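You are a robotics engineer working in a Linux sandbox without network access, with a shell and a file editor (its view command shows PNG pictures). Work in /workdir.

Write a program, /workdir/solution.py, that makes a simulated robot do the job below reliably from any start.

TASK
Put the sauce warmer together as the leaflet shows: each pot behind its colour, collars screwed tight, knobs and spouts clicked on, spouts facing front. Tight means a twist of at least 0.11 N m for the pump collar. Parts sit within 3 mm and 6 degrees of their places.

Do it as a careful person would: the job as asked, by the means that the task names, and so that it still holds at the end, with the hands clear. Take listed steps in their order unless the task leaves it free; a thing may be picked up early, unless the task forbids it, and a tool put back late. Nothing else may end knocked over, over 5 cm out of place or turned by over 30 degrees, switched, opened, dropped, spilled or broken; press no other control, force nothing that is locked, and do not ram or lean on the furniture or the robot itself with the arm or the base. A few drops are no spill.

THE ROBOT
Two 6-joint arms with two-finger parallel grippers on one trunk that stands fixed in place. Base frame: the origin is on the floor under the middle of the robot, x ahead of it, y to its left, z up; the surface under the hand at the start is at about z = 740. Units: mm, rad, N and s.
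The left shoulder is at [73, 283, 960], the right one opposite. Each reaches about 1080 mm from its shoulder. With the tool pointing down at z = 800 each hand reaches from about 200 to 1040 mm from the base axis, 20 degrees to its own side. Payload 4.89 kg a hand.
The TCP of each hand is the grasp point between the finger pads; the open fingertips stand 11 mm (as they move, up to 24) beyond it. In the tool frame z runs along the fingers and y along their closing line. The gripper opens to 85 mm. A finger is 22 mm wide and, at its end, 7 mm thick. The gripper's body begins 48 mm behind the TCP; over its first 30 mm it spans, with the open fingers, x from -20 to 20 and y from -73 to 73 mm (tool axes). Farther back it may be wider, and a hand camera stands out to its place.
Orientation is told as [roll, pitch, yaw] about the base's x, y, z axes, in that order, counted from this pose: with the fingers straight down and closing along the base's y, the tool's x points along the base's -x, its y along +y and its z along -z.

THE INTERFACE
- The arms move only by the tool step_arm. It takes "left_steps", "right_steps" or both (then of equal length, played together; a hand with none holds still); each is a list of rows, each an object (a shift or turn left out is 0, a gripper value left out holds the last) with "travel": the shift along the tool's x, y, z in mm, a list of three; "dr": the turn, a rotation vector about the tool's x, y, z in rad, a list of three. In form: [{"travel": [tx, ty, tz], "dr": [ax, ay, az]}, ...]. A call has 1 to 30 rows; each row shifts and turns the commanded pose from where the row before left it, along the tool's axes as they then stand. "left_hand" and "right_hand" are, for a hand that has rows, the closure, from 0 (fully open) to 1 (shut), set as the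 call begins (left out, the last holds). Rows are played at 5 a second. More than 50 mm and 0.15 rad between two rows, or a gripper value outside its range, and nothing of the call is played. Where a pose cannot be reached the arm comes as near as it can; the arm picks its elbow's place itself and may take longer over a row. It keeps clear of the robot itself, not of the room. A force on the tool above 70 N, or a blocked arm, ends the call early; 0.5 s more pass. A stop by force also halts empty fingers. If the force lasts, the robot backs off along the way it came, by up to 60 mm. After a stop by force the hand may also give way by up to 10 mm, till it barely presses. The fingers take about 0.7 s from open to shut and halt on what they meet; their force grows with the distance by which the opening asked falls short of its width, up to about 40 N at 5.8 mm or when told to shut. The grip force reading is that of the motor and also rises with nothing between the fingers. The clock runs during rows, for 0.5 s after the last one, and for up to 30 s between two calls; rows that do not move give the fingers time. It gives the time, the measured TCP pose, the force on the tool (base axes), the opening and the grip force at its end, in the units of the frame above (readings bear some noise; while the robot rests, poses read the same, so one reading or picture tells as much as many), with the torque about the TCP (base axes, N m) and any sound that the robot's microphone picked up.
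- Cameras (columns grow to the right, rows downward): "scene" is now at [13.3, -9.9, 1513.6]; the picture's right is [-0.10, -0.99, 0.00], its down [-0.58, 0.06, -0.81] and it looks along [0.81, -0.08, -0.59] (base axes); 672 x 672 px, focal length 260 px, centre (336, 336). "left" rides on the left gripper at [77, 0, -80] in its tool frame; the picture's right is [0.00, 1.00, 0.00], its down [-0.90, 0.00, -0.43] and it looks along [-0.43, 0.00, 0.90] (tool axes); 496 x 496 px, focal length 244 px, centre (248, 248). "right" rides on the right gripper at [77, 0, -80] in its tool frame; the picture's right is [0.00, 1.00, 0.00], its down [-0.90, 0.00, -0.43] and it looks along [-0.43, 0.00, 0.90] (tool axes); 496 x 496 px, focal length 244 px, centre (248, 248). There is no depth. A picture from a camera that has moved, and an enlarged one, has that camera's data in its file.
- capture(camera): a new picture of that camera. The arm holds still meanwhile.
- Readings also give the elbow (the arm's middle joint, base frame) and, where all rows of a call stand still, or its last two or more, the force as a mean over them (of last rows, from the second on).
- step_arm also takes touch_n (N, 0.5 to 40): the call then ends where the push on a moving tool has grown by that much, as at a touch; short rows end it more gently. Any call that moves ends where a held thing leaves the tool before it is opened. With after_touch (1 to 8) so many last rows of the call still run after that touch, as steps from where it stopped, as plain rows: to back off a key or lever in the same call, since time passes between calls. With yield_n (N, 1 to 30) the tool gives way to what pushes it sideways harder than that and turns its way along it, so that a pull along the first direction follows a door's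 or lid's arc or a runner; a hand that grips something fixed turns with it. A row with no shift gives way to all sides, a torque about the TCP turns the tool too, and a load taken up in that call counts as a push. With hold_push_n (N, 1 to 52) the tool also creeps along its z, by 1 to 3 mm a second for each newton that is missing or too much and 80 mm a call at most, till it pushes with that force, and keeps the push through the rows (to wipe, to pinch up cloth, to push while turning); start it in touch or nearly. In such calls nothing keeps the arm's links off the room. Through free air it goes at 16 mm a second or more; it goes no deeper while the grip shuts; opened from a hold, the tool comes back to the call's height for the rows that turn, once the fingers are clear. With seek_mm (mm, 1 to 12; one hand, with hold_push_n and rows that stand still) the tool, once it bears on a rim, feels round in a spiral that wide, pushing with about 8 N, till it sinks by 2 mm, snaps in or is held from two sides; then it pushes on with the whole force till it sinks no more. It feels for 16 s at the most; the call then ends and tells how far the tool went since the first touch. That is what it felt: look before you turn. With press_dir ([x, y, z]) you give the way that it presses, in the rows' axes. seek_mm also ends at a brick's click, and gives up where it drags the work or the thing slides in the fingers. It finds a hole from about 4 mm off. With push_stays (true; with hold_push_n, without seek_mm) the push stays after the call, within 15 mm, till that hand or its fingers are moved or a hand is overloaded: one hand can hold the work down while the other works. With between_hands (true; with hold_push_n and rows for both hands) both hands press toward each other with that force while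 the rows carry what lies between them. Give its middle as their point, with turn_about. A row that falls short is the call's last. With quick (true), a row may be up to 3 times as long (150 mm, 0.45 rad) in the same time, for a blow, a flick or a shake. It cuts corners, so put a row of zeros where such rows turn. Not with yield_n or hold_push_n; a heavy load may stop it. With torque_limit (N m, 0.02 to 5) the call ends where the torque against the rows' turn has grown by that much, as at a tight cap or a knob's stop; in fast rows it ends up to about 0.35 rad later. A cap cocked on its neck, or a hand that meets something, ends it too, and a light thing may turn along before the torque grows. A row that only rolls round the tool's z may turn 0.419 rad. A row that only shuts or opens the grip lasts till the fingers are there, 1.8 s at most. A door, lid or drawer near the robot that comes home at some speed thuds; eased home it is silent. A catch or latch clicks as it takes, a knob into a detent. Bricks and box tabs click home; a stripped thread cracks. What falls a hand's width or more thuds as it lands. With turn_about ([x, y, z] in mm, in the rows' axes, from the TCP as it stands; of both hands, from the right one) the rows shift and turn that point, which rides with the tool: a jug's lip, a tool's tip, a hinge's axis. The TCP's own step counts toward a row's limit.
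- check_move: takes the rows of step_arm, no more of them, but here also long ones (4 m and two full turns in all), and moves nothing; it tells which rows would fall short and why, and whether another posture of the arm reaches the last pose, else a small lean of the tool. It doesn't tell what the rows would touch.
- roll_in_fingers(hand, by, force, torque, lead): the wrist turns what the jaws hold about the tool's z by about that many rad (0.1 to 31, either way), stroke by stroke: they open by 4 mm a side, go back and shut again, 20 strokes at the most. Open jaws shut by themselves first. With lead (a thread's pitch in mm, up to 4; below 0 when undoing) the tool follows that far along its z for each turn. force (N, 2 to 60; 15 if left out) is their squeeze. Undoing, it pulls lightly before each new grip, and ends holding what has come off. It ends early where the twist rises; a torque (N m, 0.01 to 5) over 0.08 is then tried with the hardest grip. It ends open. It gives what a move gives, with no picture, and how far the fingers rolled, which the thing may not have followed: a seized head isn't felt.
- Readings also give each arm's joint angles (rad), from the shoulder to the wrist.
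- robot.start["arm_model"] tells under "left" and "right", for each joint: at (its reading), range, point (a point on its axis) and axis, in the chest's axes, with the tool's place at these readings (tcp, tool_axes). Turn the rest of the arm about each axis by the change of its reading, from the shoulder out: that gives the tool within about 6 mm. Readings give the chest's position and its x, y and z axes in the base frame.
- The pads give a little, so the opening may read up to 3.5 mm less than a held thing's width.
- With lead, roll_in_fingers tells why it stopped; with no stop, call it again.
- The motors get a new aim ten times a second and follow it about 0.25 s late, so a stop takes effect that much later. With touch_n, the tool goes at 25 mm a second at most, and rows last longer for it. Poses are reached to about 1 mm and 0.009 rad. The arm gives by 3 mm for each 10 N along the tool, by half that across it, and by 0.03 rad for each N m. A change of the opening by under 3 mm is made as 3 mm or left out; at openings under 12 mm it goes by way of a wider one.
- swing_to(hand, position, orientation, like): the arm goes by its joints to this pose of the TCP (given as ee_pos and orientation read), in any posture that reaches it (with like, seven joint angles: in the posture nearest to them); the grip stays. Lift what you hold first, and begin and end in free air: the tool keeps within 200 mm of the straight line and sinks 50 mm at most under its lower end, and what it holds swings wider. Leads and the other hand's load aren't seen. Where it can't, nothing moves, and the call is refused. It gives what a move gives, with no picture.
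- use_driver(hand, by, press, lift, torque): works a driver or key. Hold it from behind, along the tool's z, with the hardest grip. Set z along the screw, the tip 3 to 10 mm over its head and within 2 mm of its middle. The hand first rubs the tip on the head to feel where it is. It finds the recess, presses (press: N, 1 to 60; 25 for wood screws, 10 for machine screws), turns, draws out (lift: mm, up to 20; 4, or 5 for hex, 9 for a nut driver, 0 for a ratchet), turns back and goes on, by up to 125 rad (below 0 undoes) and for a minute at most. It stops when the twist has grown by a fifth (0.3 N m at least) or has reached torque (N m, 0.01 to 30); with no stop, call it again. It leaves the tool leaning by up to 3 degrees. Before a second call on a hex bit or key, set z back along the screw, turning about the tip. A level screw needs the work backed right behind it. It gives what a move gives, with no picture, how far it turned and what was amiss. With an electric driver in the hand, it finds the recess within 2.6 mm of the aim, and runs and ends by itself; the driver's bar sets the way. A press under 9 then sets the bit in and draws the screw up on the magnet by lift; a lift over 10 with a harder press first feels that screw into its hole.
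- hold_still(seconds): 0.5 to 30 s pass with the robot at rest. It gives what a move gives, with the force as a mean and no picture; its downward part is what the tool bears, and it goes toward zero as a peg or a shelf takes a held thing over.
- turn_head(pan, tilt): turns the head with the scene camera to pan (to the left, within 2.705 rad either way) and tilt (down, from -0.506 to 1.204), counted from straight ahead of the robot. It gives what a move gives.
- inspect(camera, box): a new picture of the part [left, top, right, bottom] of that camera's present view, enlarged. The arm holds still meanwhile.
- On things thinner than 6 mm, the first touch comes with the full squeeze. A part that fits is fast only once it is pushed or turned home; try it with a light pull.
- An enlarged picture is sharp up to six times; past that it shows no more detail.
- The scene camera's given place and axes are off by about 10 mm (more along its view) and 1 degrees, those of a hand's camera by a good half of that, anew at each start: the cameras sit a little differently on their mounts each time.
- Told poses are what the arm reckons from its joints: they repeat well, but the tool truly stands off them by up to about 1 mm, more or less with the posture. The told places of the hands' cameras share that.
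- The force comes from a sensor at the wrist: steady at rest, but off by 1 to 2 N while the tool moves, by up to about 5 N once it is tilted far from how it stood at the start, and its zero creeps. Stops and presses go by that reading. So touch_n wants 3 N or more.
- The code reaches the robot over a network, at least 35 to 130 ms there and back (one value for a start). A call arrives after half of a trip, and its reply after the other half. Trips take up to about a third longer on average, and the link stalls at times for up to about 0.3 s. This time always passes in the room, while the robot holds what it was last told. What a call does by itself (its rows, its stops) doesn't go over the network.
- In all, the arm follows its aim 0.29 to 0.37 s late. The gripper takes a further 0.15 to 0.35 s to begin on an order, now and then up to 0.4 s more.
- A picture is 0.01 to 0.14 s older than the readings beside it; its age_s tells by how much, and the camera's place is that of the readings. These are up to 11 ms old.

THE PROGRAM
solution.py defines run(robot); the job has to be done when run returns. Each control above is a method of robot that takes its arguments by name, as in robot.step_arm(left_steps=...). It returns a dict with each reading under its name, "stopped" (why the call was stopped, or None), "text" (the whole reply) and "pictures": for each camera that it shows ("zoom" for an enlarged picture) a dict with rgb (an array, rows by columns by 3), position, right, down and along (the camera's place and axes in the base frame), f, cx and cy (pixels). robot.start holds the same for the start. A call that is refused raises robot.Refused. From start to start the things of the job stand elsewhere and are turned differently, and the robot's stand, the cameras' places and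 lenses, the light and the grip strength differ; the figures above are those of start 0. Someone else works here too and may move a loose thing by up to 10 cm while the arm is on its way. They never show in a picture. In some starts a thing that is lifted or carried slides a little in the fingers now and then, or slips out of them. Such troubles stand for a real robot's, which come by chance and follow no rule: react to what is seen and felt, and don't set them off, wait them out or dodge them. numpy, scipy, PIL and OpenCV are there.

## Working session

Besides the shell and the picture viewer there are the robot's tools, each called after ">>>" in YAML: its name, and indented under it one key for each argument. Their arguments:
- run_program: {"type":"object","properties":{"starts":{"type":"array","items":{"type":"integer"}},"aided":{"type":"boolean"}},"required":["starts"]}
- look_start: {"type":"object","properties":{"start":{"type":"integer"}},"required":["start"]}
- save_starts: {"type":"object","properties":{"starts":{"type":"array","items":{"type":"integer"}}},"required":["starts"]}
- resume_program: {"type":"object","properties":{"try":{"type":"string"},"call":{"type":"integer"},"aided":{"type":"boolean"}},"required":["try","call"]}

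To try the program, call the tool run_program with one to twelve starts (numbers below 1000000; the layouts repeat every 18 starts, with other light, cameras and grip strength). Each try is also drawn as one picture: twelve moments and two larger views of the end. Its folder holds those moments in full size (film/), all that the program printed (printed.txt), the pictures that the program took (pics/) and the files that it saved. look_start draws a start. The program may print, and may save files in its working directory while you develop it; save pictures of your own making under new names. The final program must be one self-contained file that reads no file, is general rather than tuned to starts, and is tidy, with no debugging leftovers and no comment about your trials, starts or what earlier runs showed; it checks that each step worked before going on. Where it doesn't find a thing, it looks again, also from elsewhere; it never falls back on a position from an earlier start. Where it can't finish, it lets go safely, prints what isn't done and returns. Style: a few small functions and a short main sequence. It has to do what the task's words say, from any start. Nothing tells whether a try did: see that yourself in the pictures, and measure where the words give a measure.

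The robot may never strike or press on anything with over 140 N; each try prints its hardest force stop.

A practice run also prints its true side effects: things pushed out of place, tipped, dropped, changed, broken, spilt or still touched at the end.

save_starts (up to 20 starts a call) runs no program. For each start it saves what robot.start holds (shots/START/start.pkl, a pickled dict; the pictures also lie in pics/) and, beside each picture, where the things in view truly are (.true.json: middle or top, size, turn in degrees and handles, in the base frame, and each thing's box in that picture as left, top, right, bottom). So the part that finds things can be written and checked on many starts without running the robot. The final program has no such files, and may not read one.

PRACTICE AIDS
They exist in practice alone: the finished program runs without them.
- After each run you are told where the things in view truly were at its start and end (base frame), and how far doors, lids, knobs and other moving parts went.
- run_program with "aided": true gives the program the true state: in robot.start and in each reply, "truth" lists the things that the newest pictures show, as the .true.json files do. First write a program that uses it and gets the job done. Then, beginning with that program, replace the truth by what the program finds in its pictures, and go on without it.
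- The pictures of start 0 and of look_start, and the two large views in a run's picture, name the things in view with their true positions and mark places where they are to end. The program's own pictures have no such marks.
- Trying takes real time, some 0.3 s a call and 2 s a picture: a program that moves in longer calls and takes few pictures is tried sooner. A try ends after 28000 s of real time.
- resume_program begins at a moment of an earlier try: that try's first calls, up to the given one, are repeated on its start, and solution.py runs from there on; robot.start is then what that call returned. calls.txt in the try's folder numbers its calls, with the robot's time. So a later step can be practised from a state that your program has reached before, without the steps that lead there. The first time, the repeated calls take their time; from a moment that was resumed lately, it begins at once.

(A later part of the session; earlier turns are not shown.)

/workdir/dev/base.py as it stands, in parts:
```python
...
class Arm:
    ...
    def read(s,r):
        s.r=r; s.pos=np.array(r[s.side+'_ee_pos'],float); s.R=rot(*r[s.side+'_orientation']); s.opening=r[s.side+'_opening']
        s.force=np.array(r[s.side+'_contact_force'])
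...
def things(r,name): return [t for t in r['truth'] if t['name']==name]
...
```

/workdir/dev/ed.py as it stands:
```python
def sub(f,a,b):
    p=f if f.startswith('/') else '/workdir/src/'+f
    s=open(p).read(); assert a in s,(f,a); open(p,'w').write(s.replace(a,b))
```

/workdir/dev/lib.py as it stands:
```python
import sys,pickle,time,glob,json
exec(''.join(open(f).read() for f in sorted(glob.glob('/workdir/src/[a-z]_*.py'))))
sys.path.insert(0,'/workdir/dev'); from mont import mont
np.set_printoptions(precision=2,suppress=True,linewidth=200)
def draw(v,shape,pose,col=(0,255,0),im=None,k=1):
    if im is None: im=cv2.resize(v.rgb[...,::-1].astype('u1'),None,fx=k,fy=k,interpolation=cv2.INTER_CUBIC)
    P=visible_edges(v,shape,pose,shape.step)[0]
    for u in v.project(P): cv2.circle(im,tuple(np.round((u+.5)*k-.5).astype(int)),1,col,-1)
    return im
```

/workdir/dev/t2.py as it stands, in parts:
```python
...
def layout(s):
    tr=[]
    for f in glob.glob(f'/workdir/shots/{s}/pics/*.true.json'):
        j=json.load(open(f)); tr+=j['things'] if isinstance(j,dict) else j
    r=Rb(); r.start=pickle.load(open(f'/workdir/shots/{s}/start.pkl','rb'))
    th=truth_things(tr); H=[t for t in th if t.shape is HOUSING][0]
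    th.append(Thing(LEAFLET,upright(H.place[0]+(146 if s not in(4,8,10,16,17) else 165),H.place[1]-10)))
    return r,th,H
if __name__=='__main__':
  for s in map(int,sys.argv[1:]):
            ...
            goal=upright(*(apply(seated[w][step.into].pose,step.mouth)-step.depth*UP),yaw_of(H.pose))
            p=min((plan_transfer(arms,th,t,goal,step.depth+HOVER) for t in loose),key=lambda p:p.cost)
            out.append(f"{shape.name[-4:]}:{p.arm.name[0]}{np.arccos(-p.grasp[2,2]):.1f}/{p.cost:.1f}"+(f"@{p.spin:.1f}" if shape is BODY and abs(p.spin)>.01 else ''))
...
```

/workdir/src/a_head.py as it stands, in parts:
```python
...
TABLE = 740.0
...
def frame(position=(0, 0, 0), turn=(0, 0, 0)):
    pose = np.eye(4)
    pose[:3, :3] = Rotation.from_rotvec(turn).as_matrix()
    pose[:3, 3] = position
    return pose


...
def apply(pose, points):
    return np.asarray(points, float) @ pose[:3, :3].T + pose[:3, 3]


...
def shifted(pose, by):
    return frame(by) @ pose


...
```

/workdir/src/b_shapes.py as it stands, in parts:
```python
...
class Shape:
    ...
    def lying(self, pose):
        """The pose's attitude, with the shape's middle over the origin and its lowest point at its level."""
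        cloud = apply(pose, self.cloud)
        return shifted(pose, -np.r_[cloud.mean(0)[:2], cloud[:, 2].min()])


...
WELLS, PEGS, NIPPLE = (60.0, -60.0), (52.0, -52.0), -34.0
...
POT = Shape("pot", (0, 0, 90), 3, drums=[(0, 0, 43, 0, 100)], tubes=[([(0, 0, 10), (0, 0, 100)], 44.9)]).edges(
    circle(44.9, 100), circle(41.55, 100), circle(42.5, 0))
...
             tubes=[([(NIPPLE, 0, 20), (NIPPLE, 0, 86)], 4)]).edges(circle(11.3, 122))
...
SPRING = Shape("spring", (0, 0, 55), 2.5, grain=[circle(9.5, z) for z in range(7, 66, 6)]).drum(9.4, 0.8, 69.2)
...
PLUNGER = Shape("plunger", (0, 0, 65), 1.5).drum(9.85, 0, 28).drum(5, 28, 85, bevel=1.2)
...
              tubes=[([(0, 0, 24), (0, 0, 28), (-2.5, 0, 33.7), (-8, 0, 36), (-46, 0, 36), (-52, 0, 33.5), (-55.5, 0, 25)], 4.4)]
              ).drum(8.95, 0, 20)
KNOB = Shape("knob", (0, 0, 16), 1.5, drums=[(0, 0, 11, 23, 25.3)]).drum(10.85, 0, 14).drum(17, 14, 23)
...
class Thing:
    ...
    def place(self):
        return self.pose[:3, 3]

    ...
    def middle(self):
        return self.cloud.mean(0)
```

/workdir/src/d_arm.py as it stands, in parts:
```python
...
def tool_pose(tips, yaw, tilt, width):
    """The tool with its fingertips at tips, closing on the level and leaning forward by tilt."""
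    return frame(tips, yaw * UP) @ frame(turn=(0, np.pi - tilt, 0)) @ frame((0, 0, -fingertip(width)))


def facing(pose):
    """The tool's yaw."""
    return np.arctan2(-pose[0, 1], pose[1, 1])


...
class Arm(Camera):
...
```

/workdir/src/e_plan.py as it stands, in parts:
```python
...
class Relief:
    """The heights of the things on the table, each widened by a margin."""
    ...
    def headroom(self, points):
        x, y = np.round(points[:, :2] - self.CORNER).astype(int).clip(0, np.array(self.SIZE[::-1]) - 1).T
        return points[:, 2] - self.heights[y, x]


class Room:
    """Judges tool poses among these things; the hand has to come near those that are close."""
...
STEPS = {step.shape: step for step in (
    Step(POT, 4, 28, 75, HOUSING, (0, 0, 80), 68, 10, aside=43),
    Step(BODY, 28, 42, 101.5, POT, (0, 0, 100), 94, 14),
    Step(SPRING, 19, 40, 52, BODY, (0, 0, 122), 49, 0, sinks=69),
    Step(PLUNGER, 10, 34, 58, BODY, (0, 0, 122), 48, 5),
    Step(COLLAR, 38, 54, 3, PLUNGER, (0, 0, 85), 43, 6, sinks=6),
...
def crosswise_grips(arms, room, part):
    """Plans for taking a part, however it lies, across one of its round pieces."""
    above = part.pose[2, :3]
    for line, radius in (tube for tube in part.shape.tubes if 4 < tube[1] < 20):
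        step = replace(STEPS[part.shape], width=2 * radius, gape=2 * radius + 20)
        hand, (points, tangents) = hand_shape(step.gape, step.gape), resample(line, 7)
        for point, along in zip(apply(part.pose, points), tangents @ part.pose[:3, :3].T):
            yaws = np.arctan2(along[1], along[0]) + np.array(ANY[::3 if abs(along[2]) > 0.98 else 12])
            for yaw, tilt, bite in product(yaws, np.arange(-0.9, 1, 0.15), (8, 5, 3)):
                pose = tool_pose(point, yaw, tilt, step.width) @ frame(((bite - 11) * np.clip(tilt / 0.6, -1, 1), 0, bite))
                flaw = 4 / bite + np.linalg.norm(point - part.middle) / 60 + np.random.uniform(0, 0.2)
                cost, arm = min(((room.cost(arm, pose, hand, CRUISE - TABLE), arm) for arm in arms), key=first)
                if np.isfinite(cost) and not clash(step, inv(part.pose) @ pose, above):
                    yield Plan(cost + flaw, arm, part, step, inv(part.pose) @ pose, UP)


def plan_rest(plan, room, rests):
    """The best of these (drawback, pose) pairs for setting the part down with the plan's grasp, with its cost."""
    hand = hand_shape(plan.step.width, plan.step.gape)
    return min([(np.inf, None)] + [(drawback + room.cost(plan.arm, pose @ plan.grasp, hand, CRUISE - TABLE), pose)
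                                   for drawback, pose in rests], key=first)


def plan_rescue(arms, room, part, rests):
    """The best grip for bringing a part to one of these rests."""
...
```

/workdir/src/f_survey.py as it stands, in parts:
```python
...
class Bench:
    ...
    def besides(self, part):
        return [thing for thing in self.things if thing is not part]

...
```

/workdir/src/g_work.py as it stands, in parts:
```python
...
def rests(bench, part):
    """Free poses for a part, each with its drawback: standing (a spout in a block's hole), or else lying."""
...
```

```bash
        stroke(bench, well, shape, low, off)
    raise Trouble("the pump does not turn to the front")


def tighten(bench, well):
    """Runs the collar down, then turns it tight while the push keeps the pump from turning along."""
    for _ in range(18):
        if (stroke(bench, well, COLLAR, 117, -5, push=8, limit=0.085) >= 0.085
                and stroke(bench, well, COLLAR, 112, -0.6, 0.03, push=17, limit=0.23) > 0.16):
            return
    raise Trouble("the collar does not get tight")


def install(bench, step, well):
    if step.shape not in well.parts:
        if not bench.carrier:
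            fetch(bench, step, well)
        put_in(bench, bench.carrier, well)
    if step.shape is BODY:
        face_front(bench, well, BODY, 101.5)
    if step.shape is COLLAR:
        tighten(bench, well)
        face_front(bench, well, COLLAR, 112)
    if step.shape is KNOB:
        press_knob(bench, next(arm for arm in bench.arms if arm.plan and arm.plan.part is well.parts[KNOB]), well.parts[KNOB])


# ---------------------------------------------------------------- the job

def back_off(bench, keep):
    """Takes the hands off the work. A held part is set down, unless it is to be kept and is held for fitting."""
    for arm in bench.arms:
        try:
            arm.check_grip()
        except Trouble:
            bench.forget(arm.held)
            arm.held = None
        if apart(arm.pose, arm.home) > 20:
            if not arm.held:
                arm.release(max(arm.opening, min(arm.opening + 16, 54)))
            arm.move(raised(arm.pose, 40), stride=12)
    if bench.carrier and not (keep and bench.carrier.plan.step in STEPS.values()):
        set_down(bench, bench.carrier)


def persist(bench, action, *details):
    """Does the action; after a trouble it backs off, looks at everything again and starts anew."""
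    for tries in range(8):
        try:
            if tries:
                back_off(bench, keep=tries % 2)
            if tries and action is not survey:
                review(bench)
            return action(bench, *details)
        except Trouble as trouble:
            print(f"{trouble}.")
    raise Trouble("it has been tried often enough")


def run(robot):
    bench = Bench(robot)
    try:
        persist(bench, survey)
        for step, well in product(STEPS.values(), bench.wells):
            persist(bench, install, step, well)
    except Trouble as trouble:
        print(f"Not done: {trouble}.")
        with suppress(Trouble):
            back_off(bench, keep=False)
    bench.park()
EOF
cat > /tmp/e.py <<'EOF'
exec(open('/workdir/dev/ed.py').read())
sub('a_head.py','from dataclasses','from contextlib import suppress\nfrom dataclasses')
D='/workdir/dev/debug.py'
sub(D,'pose, q = _fit(','q, pose = _fit('); sub(D,'    return pose, q\n','    return q, pose\n')
sub(D,"DBG['fits'][-40:]","DBG['fits'][-60:]")
sub(D,"traced('refit',","traced('see_around', lambda bench, shape, guesses, *a: Thing(shape, guesses[0])); traced('refit',")
sub(D,"'press_home', 'set_down'","'press_knob', 'hunt', 'set_down'")
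sub(D,"{np.arccos(min(1,-p.grasp[2,2])):.2f} yaw","{np.arccos(min(1,-p.grasp[2,2])):.2f} world {np.arcsin(-(p.part.pose@p.grasp)[2,0]):.2f} w{p.step.width:.0f} at {apply(p.grasp,(0,0,24)).round()} yaw")
sub(D,'''_sightings = sightings''','''_spot_fallen = spot_fallen
def spot_fallen(view, shape, centre, half, ground):
    t0 = time.time(); r = _spot_fallen(view, shape, centre, half, ground)
    log('  spot_fallen', shape.name, keep([view], shape, upright(*centre), r[0][1], 'fallen'), f'{time.time()-t0:.0f}s', *(f'{s:.2f}{pz(p)}' for s, p in r[:3]), truth_of(shape, r[0][1])); return r
_sightings = sightings''')
sub(D,'import pickle,','import time, pickle,')
sub(D,'''    c = apply(pose, (-25.5 if shape is SPOUT else 0, 0, shape.cloud[:, 2].max() / 2))''','''    c = apply(pose, (-25.5 if shape is SPOUT else 0, 0, shape.cloud[:, 2].max() / 2)); pose = frame((0, 0, c[2]))''')
sub(D,"t['foot_top_z'][0]:.1f}","t['centre'][2]:.1f}")
EOF
python3 /tmp/e.py; dev/build.sh; cat dev/t1.py
```

```text
1423 solution.py
exec(open('/workdir/dev/lib.py').read())
names={HOUSING:'housing',POT:'pot',BODY:'pump body',BLOCK:'plunger',COLLAR:'collar',KNOB:'knob',SPRING:'spring'}
for s in map(int,sys.argv[1:]):
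    D=pickle.load(open(f'/workdir/runs/011_start{s}/data.pkl','rb'))
    vs=[(c,View(p,told_camera(p))) for c,p in D['tiles']]
    for shape,nm in names.items():
        t0=time.time(); tr=np.array(list({tuple(t['centre'][:2]) for t in D['truth'] if nm in t['name']}))
        hits=distinct([h for c,v in vs for h in search(v,shape,np.r_[c,740],170)],20)[:5]; out=[]
        for sc,p in hits:
            c,v=min(vs,key=lambda cv:np.abs(p[:2,3]-cv[0]).max()); p,q=fit([v],shape,p,[5,5,1,0,0,.2],3)
            out.append(f"{'*' if np.linalg.norm(tr-p[:2,3],axis=1).min()<35 else ' '}{sc:.2f}/{q:.2f}")
        print(s,f'{shape.name[:8]:8}',*out,f'{time.time()-t0:.1f}s')
```

```bash
cd /workdir; sed -i 's/plan_transfer(arms,th,t,goal,step.depth+HOVER)/plan_transfer(arms,th,t,goal,list(seated[w].values())+[H])/' dev/t2.py
cat > dev/t6.py <<'EOF'
exec(open('/workdir/dev/t2.py').read().split("if __name__")[0])
rng=np.random.default_rng(int(sys.argv[1]))
for it in range(int(sys.argv[2])):
    s=rng.integers(18); r,th,H=layout(s); arms=[Arm(r,'left'),Arm(r,'right')]
    shape=[SPRING,PLUNGER,SPOUT,KNOB,BODY,SPOUT,COLLAR][it%7]; order=list(STEPS); b=Bench.__new__(Bench); b.arms=arms; b.housing=H; b.wells=[]; b.places=[]
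    b.things=[t for t in th if t.shape not in order or order.index(t.shape)>=order.index(shape)]
    b.places=[np.r_[t.middle[:2],TABLE] for t in th if t not in b.things]
    for y in WELLS:
        for sh,z in ((POT,12),(BODY,18),(PLUNGER,92)):
            if order.index(sh)<order.index(shape): b.things.append(Thing(sh,H.pose@frame((0,y,z))))
    parts=[t for t in b.things if t.shape is shape]
    if not parts: continue
    part=parts[rng.integers(len(parts))]; b.places.append(np.r_[part.middle[:2],TABLE]); rel=Relief(b.besides(part),2)
    while 1:
        e={SPOUT:(rng.uniform(0,7),1.5,np.pi/2*rng.choice([-1,1])),KNOB:(rng.uniform(0,7),rng.choice([1.15,np.pi]),0),BODY:(rng.uniform(0,7),1.32,0)}.get(shape,(rng.uniform(0,7),np.pi/2,0))
        pose=shifted(shape.lying(frame(turn=Rotation.from_euler('ZYZ',e).as_rotvec())),np.r_[part.place[:2]+rng.normal(0,45,2),TABLE])
        if rel.headroom(apply(pose,shape.cloud)).min()>-.1: break
    part.pose=pose; t0=time.time(); room=Room(b.besides(part),()); R=rests(b,part)
    try:
        p=plan_rescue(arms,room,part,R); c,rest=plan_rest(p,room,R); w=part.pose@p.grasp; u=rest@p.grasp
        print(s,shape.name,part.middle.round(),'az %.1f'%e[0],p.arm.name,'w%.0f'%p.step.width,apply(p.grasp,(0,0,24)).round(),'pick c%.1f tilt %.2f face %.1f'%(p.cost,np.arcsin(-w[2,0]),facing(w)),'put c%.1f tilt %.2f face %.1f'%(c,np.arcsin(-u[2,0]),facing(u)),'%.0fs'%(time.time()-t0))
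    except Trouble as t: print(s,shape.name,part.middle.round(),'az %.1f'%e[0],t,len(R),'%.0fs'%(time.time()-t0))
EOF
(python3 dev/t2.py 0 1 2 3 4 5 6 7 8 9 10 11 12 13 14 15 16 17 | sed -E 's/ (ring|body|nger|llar|knob|pot):/ /g' > /tmp/t2.txt 2>&1 &) ; timeout 500 python3 dev/t6.py 1 21; cat /tmp/t2.txt
```

```text
8 spring [685.  26. 749.] az 3.0 left w19 [ 2.  0. 29.] pick c1.7 tilt 0.45 face -0.2 put c0.8 tilt -1.12 face 1.6 1s
11 plunger [ 693. -128.  750.] az 5.0 no hand can take the plunger 96 0s
8 spout [860. 337. 750.] az 2.6 left w18 [ 0.  5. 15.] pick c1.4 tilt 0.00 face -0.5 put c6.8 tilt 0.07 face 0.0 1s
10 knob [648. 192. 756.] az 0.8 left w34 [ 4.  0. 13.] pick c1.1 tilt -0.45 face 0.8 put c0.6 tilt 0.70 face -0.5 1s
16 pump body [ 903. -313.  785.] az 5.3 right w28 [ 7.  0. 41.] pick c1.3 tilt 0.15 face 2.2 put c0.8 tilt -1.17 face -1.6 2s
6 spout [ 724. -345.  750.] az 5.4 right w9 [-57.   3.  21.] pick c2.7 tilt -0.60 face -0.5 put c0.9 tilt 0.81 face 2.2 1s
14 collar [715. -76. 759.] az 5.9 left w38 [ 9. -0.  4.] pick c0.7 tilt 0.00 face -0.4 put c6.0 tilt 0.00 face -0.4 0s
0 spring [ 855. -235.  749.] az 6.6 right w19 [ 5.  0. 35.] pick c1.2 tilt 0.00 face 0.3 put c6.5 tilt -0.00 face 0.3 1s
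12 plunger [ 676. -206.  750.] az 2.6 left w10 [ 0. -0. 40.] pick c1.7 tilt 0.60 face -0.5 put c0.7 tilt -0.97 face -2.1 2s
6 spout [857. 277. 750.] az 3.9 left w9 [-57.  -3.  21.] pick c3.1 tilt 0.60 face 0.4 put c0.8 tilt -0.81 face 1.0 1s
4 knob [632. 234. 756.] az 0.5 left w34 [ 4. -0. 13.] pick c1.1 tilt -0.45 face 0.5 put c0.6 tilt 0.70 face -0.5 1s
15 pump body [ 874. -262.  785.] az 4.0 right w28 [ 7.  0. 41.] pick c1.3 tilt 0.15 face 0.9 put c0.8 tilt -1.17 face -1.6 2s
12 spout [ 780. -316.  750.] az 1.0 right w9 [-57.   3.  21.] pick c3.0 tilt -0.60 face 1.4 put c1.0 tilt 0.81 face -0.7 1s
11 collar [558.  34. 759.] az 4.7 right w38 [ 9.  0. 12.] pick c0.7 tilt 0.00 face 1.6 put c6.0 tilt 0.00 face 0.5 0s
15 spring [666.  75. 749.] az 1.8 right w19 [ 1. -0. 35.] pick c1.8 tilt -0.60 face 1.8 put c0.5 tilt 0.97 face 0.5 2s
11 plunger [797. 377. 750.] az 3.0 left w10 [-1.  0. 40.] pick c1.7 tilt 0.75 face -0.1 put c0.4 tilt -0.82 face 0.0 1s
4 spout [769. 369. 750.] az 0.2 left w9 [-57.  -3.  21.] pick c3.2 tilt -0.60 face -0.2 put c0.9 tilt 0.81 face -2.0 1s
7 knob [676. 247. 756.] az 3.9 right w34 [ 6. -0. 14.] pick c0.9 tilt 0.30 face 0.7 put c0.9 tilt -0.85 face 2.1 1s
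8 pump body [ 858. -277.  785.] az 2.7 right w28 [ 7. -0. 41.] pick c1.2 tilt 0.15 face -0.4 put c0.7 tilt -1.17 face 1.6 2s
9 spout [814. 398. 750.] az 0.6 left w9 [-27.   5.  36.] pick c1.9 tilt 0.00 face -1.0 put c6.7 tilt -0.00 face -0.5 1s
6 collar [746.  36. 759.] az 4.4 no hand can take the collar 96 0s
```

```bash
cd /workdir; python3 - <<'EOF'
exec(open('/workdir/dev/ed.py').read())
sub('e_plan.py','''            for yaw, tilt, bite in product(yaws, np.arange(-0.9, 1, 0.15), (8, 5, 3)):
                pose = tool_pose(point, yaw, tilt, step.width) @ frame(((bite - 11) * np.clip(tilt / 0.6, -1, 1), 0, bite))
''','''            for yaw, tilt, bite, side in product(yaws, np.arange(-0.9, 1, 0.15), (8, 5, 3), (1, -1)):
                pose = tool_pose(point, yaw, tilt, step.width) @ frame((side * (11 - bite), 0, bite))
''')
EOF
timeout 500 python3 dev/t6.py 2 70 > /tmp/t6.txt; grep -E 'no hand|put c6' /tmp/t6.txt; cat /tmp/t2.txt | cut -c1-200
```

```text
17 spring [978.  18. 749.] az 3.3 no hand can take the spring 96 0s
17 collar [759. 101. 759.] az 1.8 no hand can take the collar 96 0s
7 spring [904. -88. 749.] az 3.1 no hand can take the spring 96 0s
10 spout [ 859. -223.  750.] az 6.4 right w18 [ 0. -4.  9.] pick c1.3 tilt 0.00 face 0.2 put c6.7 tilt -0.07 face 0.7 2s
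13 plunger [ 847. -290.  750.] az 6.0 right w10 [ 5.  0. 46.] pick c1.3 tilt 0.00 face -0.2 put c6.5 tilt 0.00 face 0.3 2s
17 knob [784. 293. 750.] az 4.4 no hand can take the knob 96 1s
0 pump body [948. 451. 785.] az 6.6 left w28 [ 8.  0. 63.] pick c0.9 tilt 0.30 face 0.3 put c6.0 tilt 0.05 face -0.3 2s
0 spring [796. 243. 749.] az 2.5 left w19 [ 3. -0. 35.] pick c1.8 tilt 0.30 face -0.7 put c6.8 tilt 0.30 face -0.1 1s
7 spout [ 819. -333.  750.] az 6.5 no hand can take the spout 76 0s
1 spring [737. 178. 749.] az 6.0 left w19 [ 5.  0. 29.] pick c1.2 tilt 0.00 face -0.3 put c6.5 tilt 0.00 face -0.3 1s
0 plunger [689. 293. 750.] az 1.6 no hand can take the plunger 96 0s
17 knob [639. -95. 750.] az 6.4 right w22 [ 0. -6. 10.] pick c2.1 tilt 0.45 face 1.7 put c6.9 tilt -1.10 face 2.1 3s
10 spout [ 807. -181.  750.] az 6.6 right w18 [ 0.  4. 21.] pick c1.7 tilt 0.15 face 0.3 put c6.7 tilt 0.08 face 0.3 1s
2 plunger [915. 284. 750.] az 6.8 left w20 [ 5. -0. 30.] pick c1.5 tilt 0.00 face 0.5 put c6.5 tilt 0.00 face -0.0 1s
16 spout [875. 306. 750.] az 6.1 left w18 [-0.  4.  9.] pick c1.4 tilt 0.00 face -0.2 put c6.7 tilt -0.07 face -0.2 2s
9 pump body [ 997. -321.  785.] az 5.3 right w28 [ 6.  0. 67.] pick c1.3 tilt 0.75 face -1.0 put c6.3 tilt 0.50 face 0.1 2s
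11 spout [ 645. -153.  750.] az 2.3 left w18 [ 0. -4.  9.] pick c1.3 tilt 0.00 face -0.8 put c6.7 tilt 0.07 face -0.3 2s
4 spring [926. 136. 749.] az 2.8 no hand can take the spring 96 0s
7 spout [700. 375. 750.] az 1.6 left w18 [ 0. -4.  9.] pick c1.6 tilt 0.00 face 1.6 put c6.7 tilt -0.07 face -0.5 2s
16 collar [671. 110. 759.] az 6.8 right w38 [9. 0. 1.] pick c0.6 tilt 0.00 face 0.5 put c6.1 tilt 0.00 face 0.0 1s
0 r0.4/0.4 l0.0/0.1 r0.4/0.5 l0.4/0.6 l0.0/0.1 r0.1/0.2 l0.0/0.0 r0.1/0.1 l0.0/0.4 r0.1/0.6 pout:l0.0/0.3 pout:r0.0/0.4 l0.0/0.4 r0.3/0.5
1 l0.3/0.3 l0.0/0.0 l0.1/0.4 r0.8/1.0 l0.0/0.2 l0.1/0.2 l0.1/0.1 l0.1/0.2 l0.0/0.4 l0.1/0.6 pout:l0.0/0.4 pout:l0.3/0.7 l0.0/0.4 l0.1/0.4
2 r0.3/0.4 l0.0/0.1 l0.0/0.3 r0.8/0.9 l0.0/0.0 l0.1/0.2 l0.0/0.0 r0.1/0.1 l0.0/0.4 l0.1/0.6 pout:l0.0/0.4 pout:r0.0/0.4 l0.0/0.4 r0.1/0.4
3 l0.4/0.5 l0.0/0.2 l0.5/0.5 l0.6/1.2 l0.0/0.0 l0.1/0.3 l0.0/0.0 l0.1/0.2 l0.0/0.4 l0.1/0.6 pout:l0.0/0.4 pout:l0.1/0.6 l0.0/0.4 l0.1/0.4
4 r0.3/0.3 l0.0/0.1 l0.0/0.0 r0.8/1.1 l0.3/0.3 r0.1/0.2 l0.0/0.0 r0.1/0.1 l0.0/0.4 l0.1/0.5 pout:l0.0/0.4 pout:r0.0/0.4 l0.0/0.4 l0.1/0.5
5 r0.4/0.4 l0.0/0.1 l0.3/0.4 r0.4/0.5 l0.0/0.0 r0.3/0.3 l0.0/0.0 l0.3/0.3 l0.0/0.4 l0.1/0.5 pout:l0.0/0.4 pout:r0.0/0.4 l0.0/0.4 l0.1/0.4
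6 r0.3/0.3 l0.4/0.4 r0.5/3.6@-0.8 l0.6/4.2@1.3 l0.3/0.3 r0.3/0.4 l0.3/0.3 r0.3/0.3 l0.3/0.6 r0.1/0.7 pout:l0.1/0.5 pout:r0.0/0.4 l0.3/0.4 r0.3/0.5
7 r0.4/0.4 l0.1/0.1 l0.0/0.2 r0.1/0.1 l0.0/0.0 r0.1/0.2 l0.0/0.0 r0.1/0.1 l0.0/0.4 l0.1/0.6 pout:l0.0/0.3 pout:r0.0/0.4 l0.0/0.4 l0.1/0.4
8 l0.5/0.5 l0.0/0.0 l0.1/0.2 r0.3/0.4 l0.0/0.1 l0.3/0.8 l0.0/0.0 l0.0/0.0 l0.0/0.4 l0.0/0.4 pout:l0.0/0.3 pout:l0.0/0.5 l0.0/0.5 l0.1/0.5
9 r0.5/0.5 l0.4/0.4 l0.8/1.1 r0.8/4.2@-1.0 l0.1/0.2 r0.4/0.5 l0.1/0.2 r0.4/0.4 l0.1/0.5 l0.4/0.7 pout:l0.0/0.4 pout:r0.3/0.7 l0.1/0.4 r0.4/0.6
10 r0.4/0.5 l0.4/0.4 l0.3/0.3 r0.8/1.0 r0.5/0.6 l0.6/0.6 l0.3/0.3 r0.3/0.3 l0.3/0.6 r0.3/0.6 pout:l0.0/0.5 pout:r0.1/0.5 l0.3/0.5 r0.3/0.5
11 r0.5/0.6 l0.1/0.2 l0.1/0.4 r0.4/0.4 l0.0/0.1 r0.3/0.4 l0.0/0.0 l0.1/0.2 l0.0/0.4 l0.1/0.6 pout:l0.3/0.8 spo? l0.0/0.4 l0.1/0.4
12 r0.4/0.4 l0.4/0.4 l0.1/0.2 r0.4/0.7 l0.1/0.2 l0.4/0.5 l0.1/0.2 r0.4/0.4 l0.1/0.5 r0.3/0.6 pout:l0.0/0.4 pout:r0.1/0.5 l0.1/0.4 r0.3/0.5
13 r0.1/0.2 l0.4/0.4 l0.6/0.8 r0.3/1.0 l0.1/0.2 l0.5/0.6 l0.1/0.1 r0.3/0.3 l0.1/0.5 r0.1/0.6 pout:l0.0/0.5 pout:r0.0/0.4 l0.1/0.4 r0.3/0.5
14 r0.3/0.3 l0.4/0.4 l0.3/0.4 r0.1/0.4 r0.3/0.3 l0.4/0.5 l0.3/0.3 r0.1/0.2 l0.1/0.5 r0.1/0.6 pout:l0.0/0.4 pout:r0.0/0.4 l0.1/0.4 r0.1/0.4
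15 l0.6/0.7 l0.1/0.1 l0.5/3.5@-0.8 r0.6/0.8 l0.1/0.1 l0.4/0.4 l0.1/0.1 l0.3/0.3 l0.1/0.5 l0.1/0.6 pout:l0.0/0.3 pout:l0.4/0.8 l0.1/0.4 l0.1/0.5
16 l0.5/0.5 l0.3/0.3 l0.4/0.4 r0.8/1.9 l0.1/0.3 r0.4/0.5 l0.1/0.1 l0.3/0.3 l0.1/0.5 l0.3/0.7 pout:l0.0/0.4 pout:r0.3/0.7 l0.1/0.4 l0.3/0.5
17 l0.5/0.5 l0.0/0.2 l0.1/0.5 r0.4/0.6 r0.8/0.8 l0.0/inf l0.0/0.0 l0.3/0.3 l0.0/0.4 l0.1/0.5 pout:l0.0/0.4 pout:l0.4/0.9 l0.0/0.4 l0.1/0.4
```

```bash
cd /workdir; ls; wc -l src/*.py; cat dev/build.sh
```

```text
dev
pics
runs
shots
solution.py
src
start0
   88 src/a_head.py
  131 src/b_shapes.py
  246 src/c_vision.py
  127 src/d_arm.py
  182 src/e_plan.py
  234 src/f_survey.py
  310 src/g_work.py
 1318 total
#!/bin/bash
cd /workdir; if [ "$1" = final ]; then cat src/[a-z]_*.py > solution.py; else cat src/[a-z]_*.py dev/debug.py $1 > solution.py; fi; python3 -c "import ast;ast.parse(open('solution.py').read())" && wc -l solution.py
```

```bash
cd /workdir; cat src/a_head.py src/b_shapes.py
```

```text
"""Puts the sauce warmer together: pots, pump bodies, springs, plungers, collars, spouts, knobs."""
from contextlib import suppress
from dataclasses import dataclass, field, replace
from functools import cached_property, lru_cache
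from itertools import permutations, product

import cv2
import numpy as np
from scipy.spatial.transform import Rotation

TABLE = 740.0
CRUISE = TABLE + 135    # whatever travels stays above this
HOVER = 35              # a part waits so far above its place while the hand looks
SURE = 0.38             # least sureness for a thing found by a search
GOOD = 0.55             # least share of an outline that has to lie on edges
UP = np.array([0.0, 0.0, 1.0])


class Trouble(Exception):
    """A step did not work."""


# ---------------------------------------------------------------- poses (4 x 4 matrices)

def frame(position=(0, 0, 0), turn=(0, 0, 0)):
    pose = np.eye(4)
    pose[:3, :3] = Rotation.from_rotvec(turn).as_matrix()
    pose[:3, 3] = position
    return pose


def upright(x, y, z=TABLE, yaw=0.0):
    return frame((x, y, z), (0, 0, yaw))


def apply(pose, points):
    return np.asarray(points, float) @ pose[:3, :3].T + pose[:3, 3]


def inv(pose):
    return np.linalg.inv(pose)


def shifted(pose, by):
    return frame(by) @ pose


def attitude(pose):
    return shifted(pose, -pose[:3, 3])


def raised(pose, by):
    return shifted(pose, by * UP)


def spun(pose, centre, angle):
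    """The pose turned about the vertical through centre."""
    return upright(*centre[:2], 0, angle) @ upright(-centre[0], -centre[1], 0) @ pose


def yaw_of(pose):
    return np.arctan2(pose[1, 0] - pose[0, 1], pose[0, 0] + pose[1, 1])


def lean_of(pose):
    return np.arccos(np.clip(pose[2, 2], -1, 1))


def turn_of(pose):
    return Rotation.from_matrix(pose[:3, :3]).as_rotvec()


def apart(a, b):
    """Distance on the level between two poses."""
    return np.hypot(*(a[:2, 3] - b[:2, 3]))


def wrap(angle):
    return (angle + np.pi) % (2 * np.pi) - np.pi


def first(pair):
    return pair[0]


def unit(v):
    return v / np.maximum(np.linalg.norm(v, axis=-1, keepdims=True), 1e-9)



# ---------------------------------------------------------------- shapes (mm, foot at the origin, front toward -x)

@dataclass(eq=False)
class Shape:
    """Solids, which hide and obstruct, and the edges that show in a picture."""
    name: str
    middle: tuple = (0, 0, 0)
    step: float = 2.0                            # spacing of the points on its edges
    yaws: tuple = (0,)                           # turns under which it is looked for
    drums: list = field(default_factory=list)    # x, y, radius, low, high
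    boxes: list = field(default_factory=list)    # low corner, high corner
    lines: list = field(default_factory=list)    # sharp edges
    tubes: list = field(default_factory=list)    # axis, radius
    grain: list = field(default_factory=list)    # edges that are only roughly in place

    def drum(self, radius, low, high, x=0.0, bevel=0.0):
        self.drums.append((x, 0, radius - bevel, low, high))
        self.tubes.append(([(x, 0, low), (x, 0, high - bevel)], radius))
        return self.edges(circle(radius, low, x), circle(radius - bevel, high, x))

    def edges(self, *lines):
        self.lines += lines
        return self

    @cached_property
    def solids(self):
        """Points on the surface of each solid."""
        drums = [np.vstack([circle(radius, z, x, y)[::4] for z in spaced(low, high, 12)])
                 for x, y, radius, low, high in self.drums]
        return drums + [np.array([p for p in product(*map(spaced, low, high)) if np.isclose(p, [low, high]).any()])
                        for low, high in self.boxes]

    @cached_property
    def cloud(self):
        return np.vstack(self.solids)

    def lying(self, pose):
        """The pose's attitude, with the shape's middle over the origin and its lowest point at its level."""
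        cloud = apply(pose, self.cloud)
        return shifted(pose, -np.r_[cloud.mean(0)[:2], cloud[:, 2].min()])


def spaced(low, high, most=8):
    return np.linspace(low, high, min(int(np.ceil((high - low) / most)), 14) + 1)


def circle(radius, z, x=0.0, y=0.0, arc=(0, 2 * np.pi)):
    angles = np.linspace(*arc, 145)
    return np.c_[x + radius * np.cos(angles), y + radius * np.sin(angles), np.full(145, z)]


def panel(low, high):
    """The rectangle that spans y between two opposite corners."""
    return [low, (low[0], high[1], low[2]), high, (high[0], low[1], high[2]), low]


def resample(line, step):
    """Evenly spaced points on a line of points, and the line's direction at each."""
    line = np.asarray(line, float)
    legs = np.diff(line, axis=0)
    ends = np.r_[0, np.cumsum(np.linalg.norm(legs, axis=1))]
    count = max(2, int(ends[-1] / step))
    at = (np.arange(count) + 0.5) * ends[-1] / count
    leg = np.searchsorted(ends, at) - 1
    tangents = unit(legs[leg])
    return line[leg] + (at - ends[leg])[:, None] * tangents, tangents


WELLS, PEGS, NIPPLE = (60.0, -60.0), (52.0, -52.0), -34.0
ASKEW, ANY = tuple(np.linspace(-0.56, 0.56, 15)), tuple(np.arange(24) * np.pi / 12)
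HOUSING = Shape("housing", (0, 0, 60), 3, ASKEW, boxes=[((-68.6, -124, 0), (68, 124, 76.7))]).edges(
    *(line for y in WELLS for line in (circle(48.15, 80, y=y), circle(46, 76.7, y=y, arc=(-1.3, 1.3)),
                                       panel((-68.7, y - 44.9, 30.2), (-68.7, y + 44.9, 61.3)))))
POT = Shape("pot", (0, 0, 90), 3, drums=[(0, 0, 43, 0, 100)], tubes=[([(0, 0, 10), (0, 0, 100)], 44.9)]).edges(
    circle(44.9, 100), circle(41.55, 100), circle(42.5, 0))
BODY = Shape("pump body", (0, 0, 105), 2, drums=[(0, 0, 40, 86, 94)],
             tubes=[([(NIPPLE, 0, 20), (NIPPLE, 0, 86)], 4)]).edges(circle(11.3, 122))
BODY.drum(24, 0, 4).drum(14, 4, 86).drum(48, 94, 99).drum(14, 99, 122, bevel=1).drum(5, 99, 114, NIPPLE, 1.2)
OUTLET = Shape("outlet", step=1.5, drums=list(BODY.drums)).drum(5, 99, 114, NIPPLE, 1.2)
SPRING = Shape("spring", (0, 0, 55), 2.5, grain=[circle(9.5, z) for z in range(7, 66, 6)]).drum(9.4, 0.8, 69.2)
SPRING.edges(circle(7.9, 69.2))
PLUNGER = Shape("plunger", (0, 0, 65), 1.5).drum(9.85, 0, 28).drum(5, 28, 85, bevel=1.2)
COLLAR = Shape("collar", (0, 0, 10), 1.5).drum(19.1, 0, 16).edges(circle(5.45, 16), circle(14.6, 0))
SPOUT = Shape("spout", (0, 0, 15), 1.5, boxes=[((-52, -3, 33), (0, 3, 39))],
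              tubes=[([(0, 0, 24), (0, 0, 28), (-2.5, 0, 33.7), (-8, 0, 36), (-46, 0, 36), (-52, 0, 33.5), (-55.5, 0, 25)], 4.4)]
              ).drum(8.95, 0, 20)
KNOB = Shape("knob", (0, 0, 16), 1.5, drums=[(0, 0, 11, 23, 25.3)]).drum(10.85, 0, 14).drum(17, 14, 23)
BLOCK = Shape("draining block", (0, 0, 24), 3, ASKEW,
              boxes=[((-22, -75, 0), (22, 75, 24))] + [((-22, y - 4, 24), (-16, y + 4, 55)) for y in PEGS],
              drums=[(0, y, 4.5, 24, 36) for y in PEGS]).edges(
    panel((-22.1, -75.1, 24), (22.1, 75.1, 24)), circle(10.75, 24), [(-22, -75, 1), (-22, 75, 1)])
LEAFLET = Shape("leaflet", (75, 0, 130), 8, ASKEW[4:11],
                boxes=[((15 * i, -210, 0), (200, 210, 26.5 * (i + 1))) for i in range(10)]).edges(
    panel((0, -210, 1), (149, 210, 264)))


def fingertip(width):
    """How far the fingertips stand beyond the TCP at this opening."""
    return np.sqrt(57.15 ** 2 - (width / 2 - 5.5) ** 2) - 32.8


@lru_cache
def hand_shape(least, most, whole=True):
    """The hand, or its fingers alone, in the tool frame, with the room taken between two openings."""
    end = fingertip(least)
    boxes = [((-20, -73, -90), (20, 73, -48)), ((58, -35, -130), (100, 35, -82)), ((-55, -40, -240), (40, 40, -88))] * whole
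    for half, thick, back, front in ((11, 7, end - 6, end), (11, 14, end - 40, end - 6), (18, 26, -48, end - 40)):
        near, far = least / 2, most / 2 + thick
        boxes += [((-half, near, back), (half, far, front)), ((-half, -far, back), (half, -near, front))]
    return Shape("hand", boxes=boxes)


@dataclass(eq=False)
class Thing:
    shape: Shape
    pose: np.ndarray
    colour: np.ndarray = None

    @property
    def cloud(self):
        return apply(self.pose, self.shape.cloud)

    @property
    def place(self):
        return self.pose[:3, 3]

    @property
    def middle(self):
        return self.cloud.mean(0)
```

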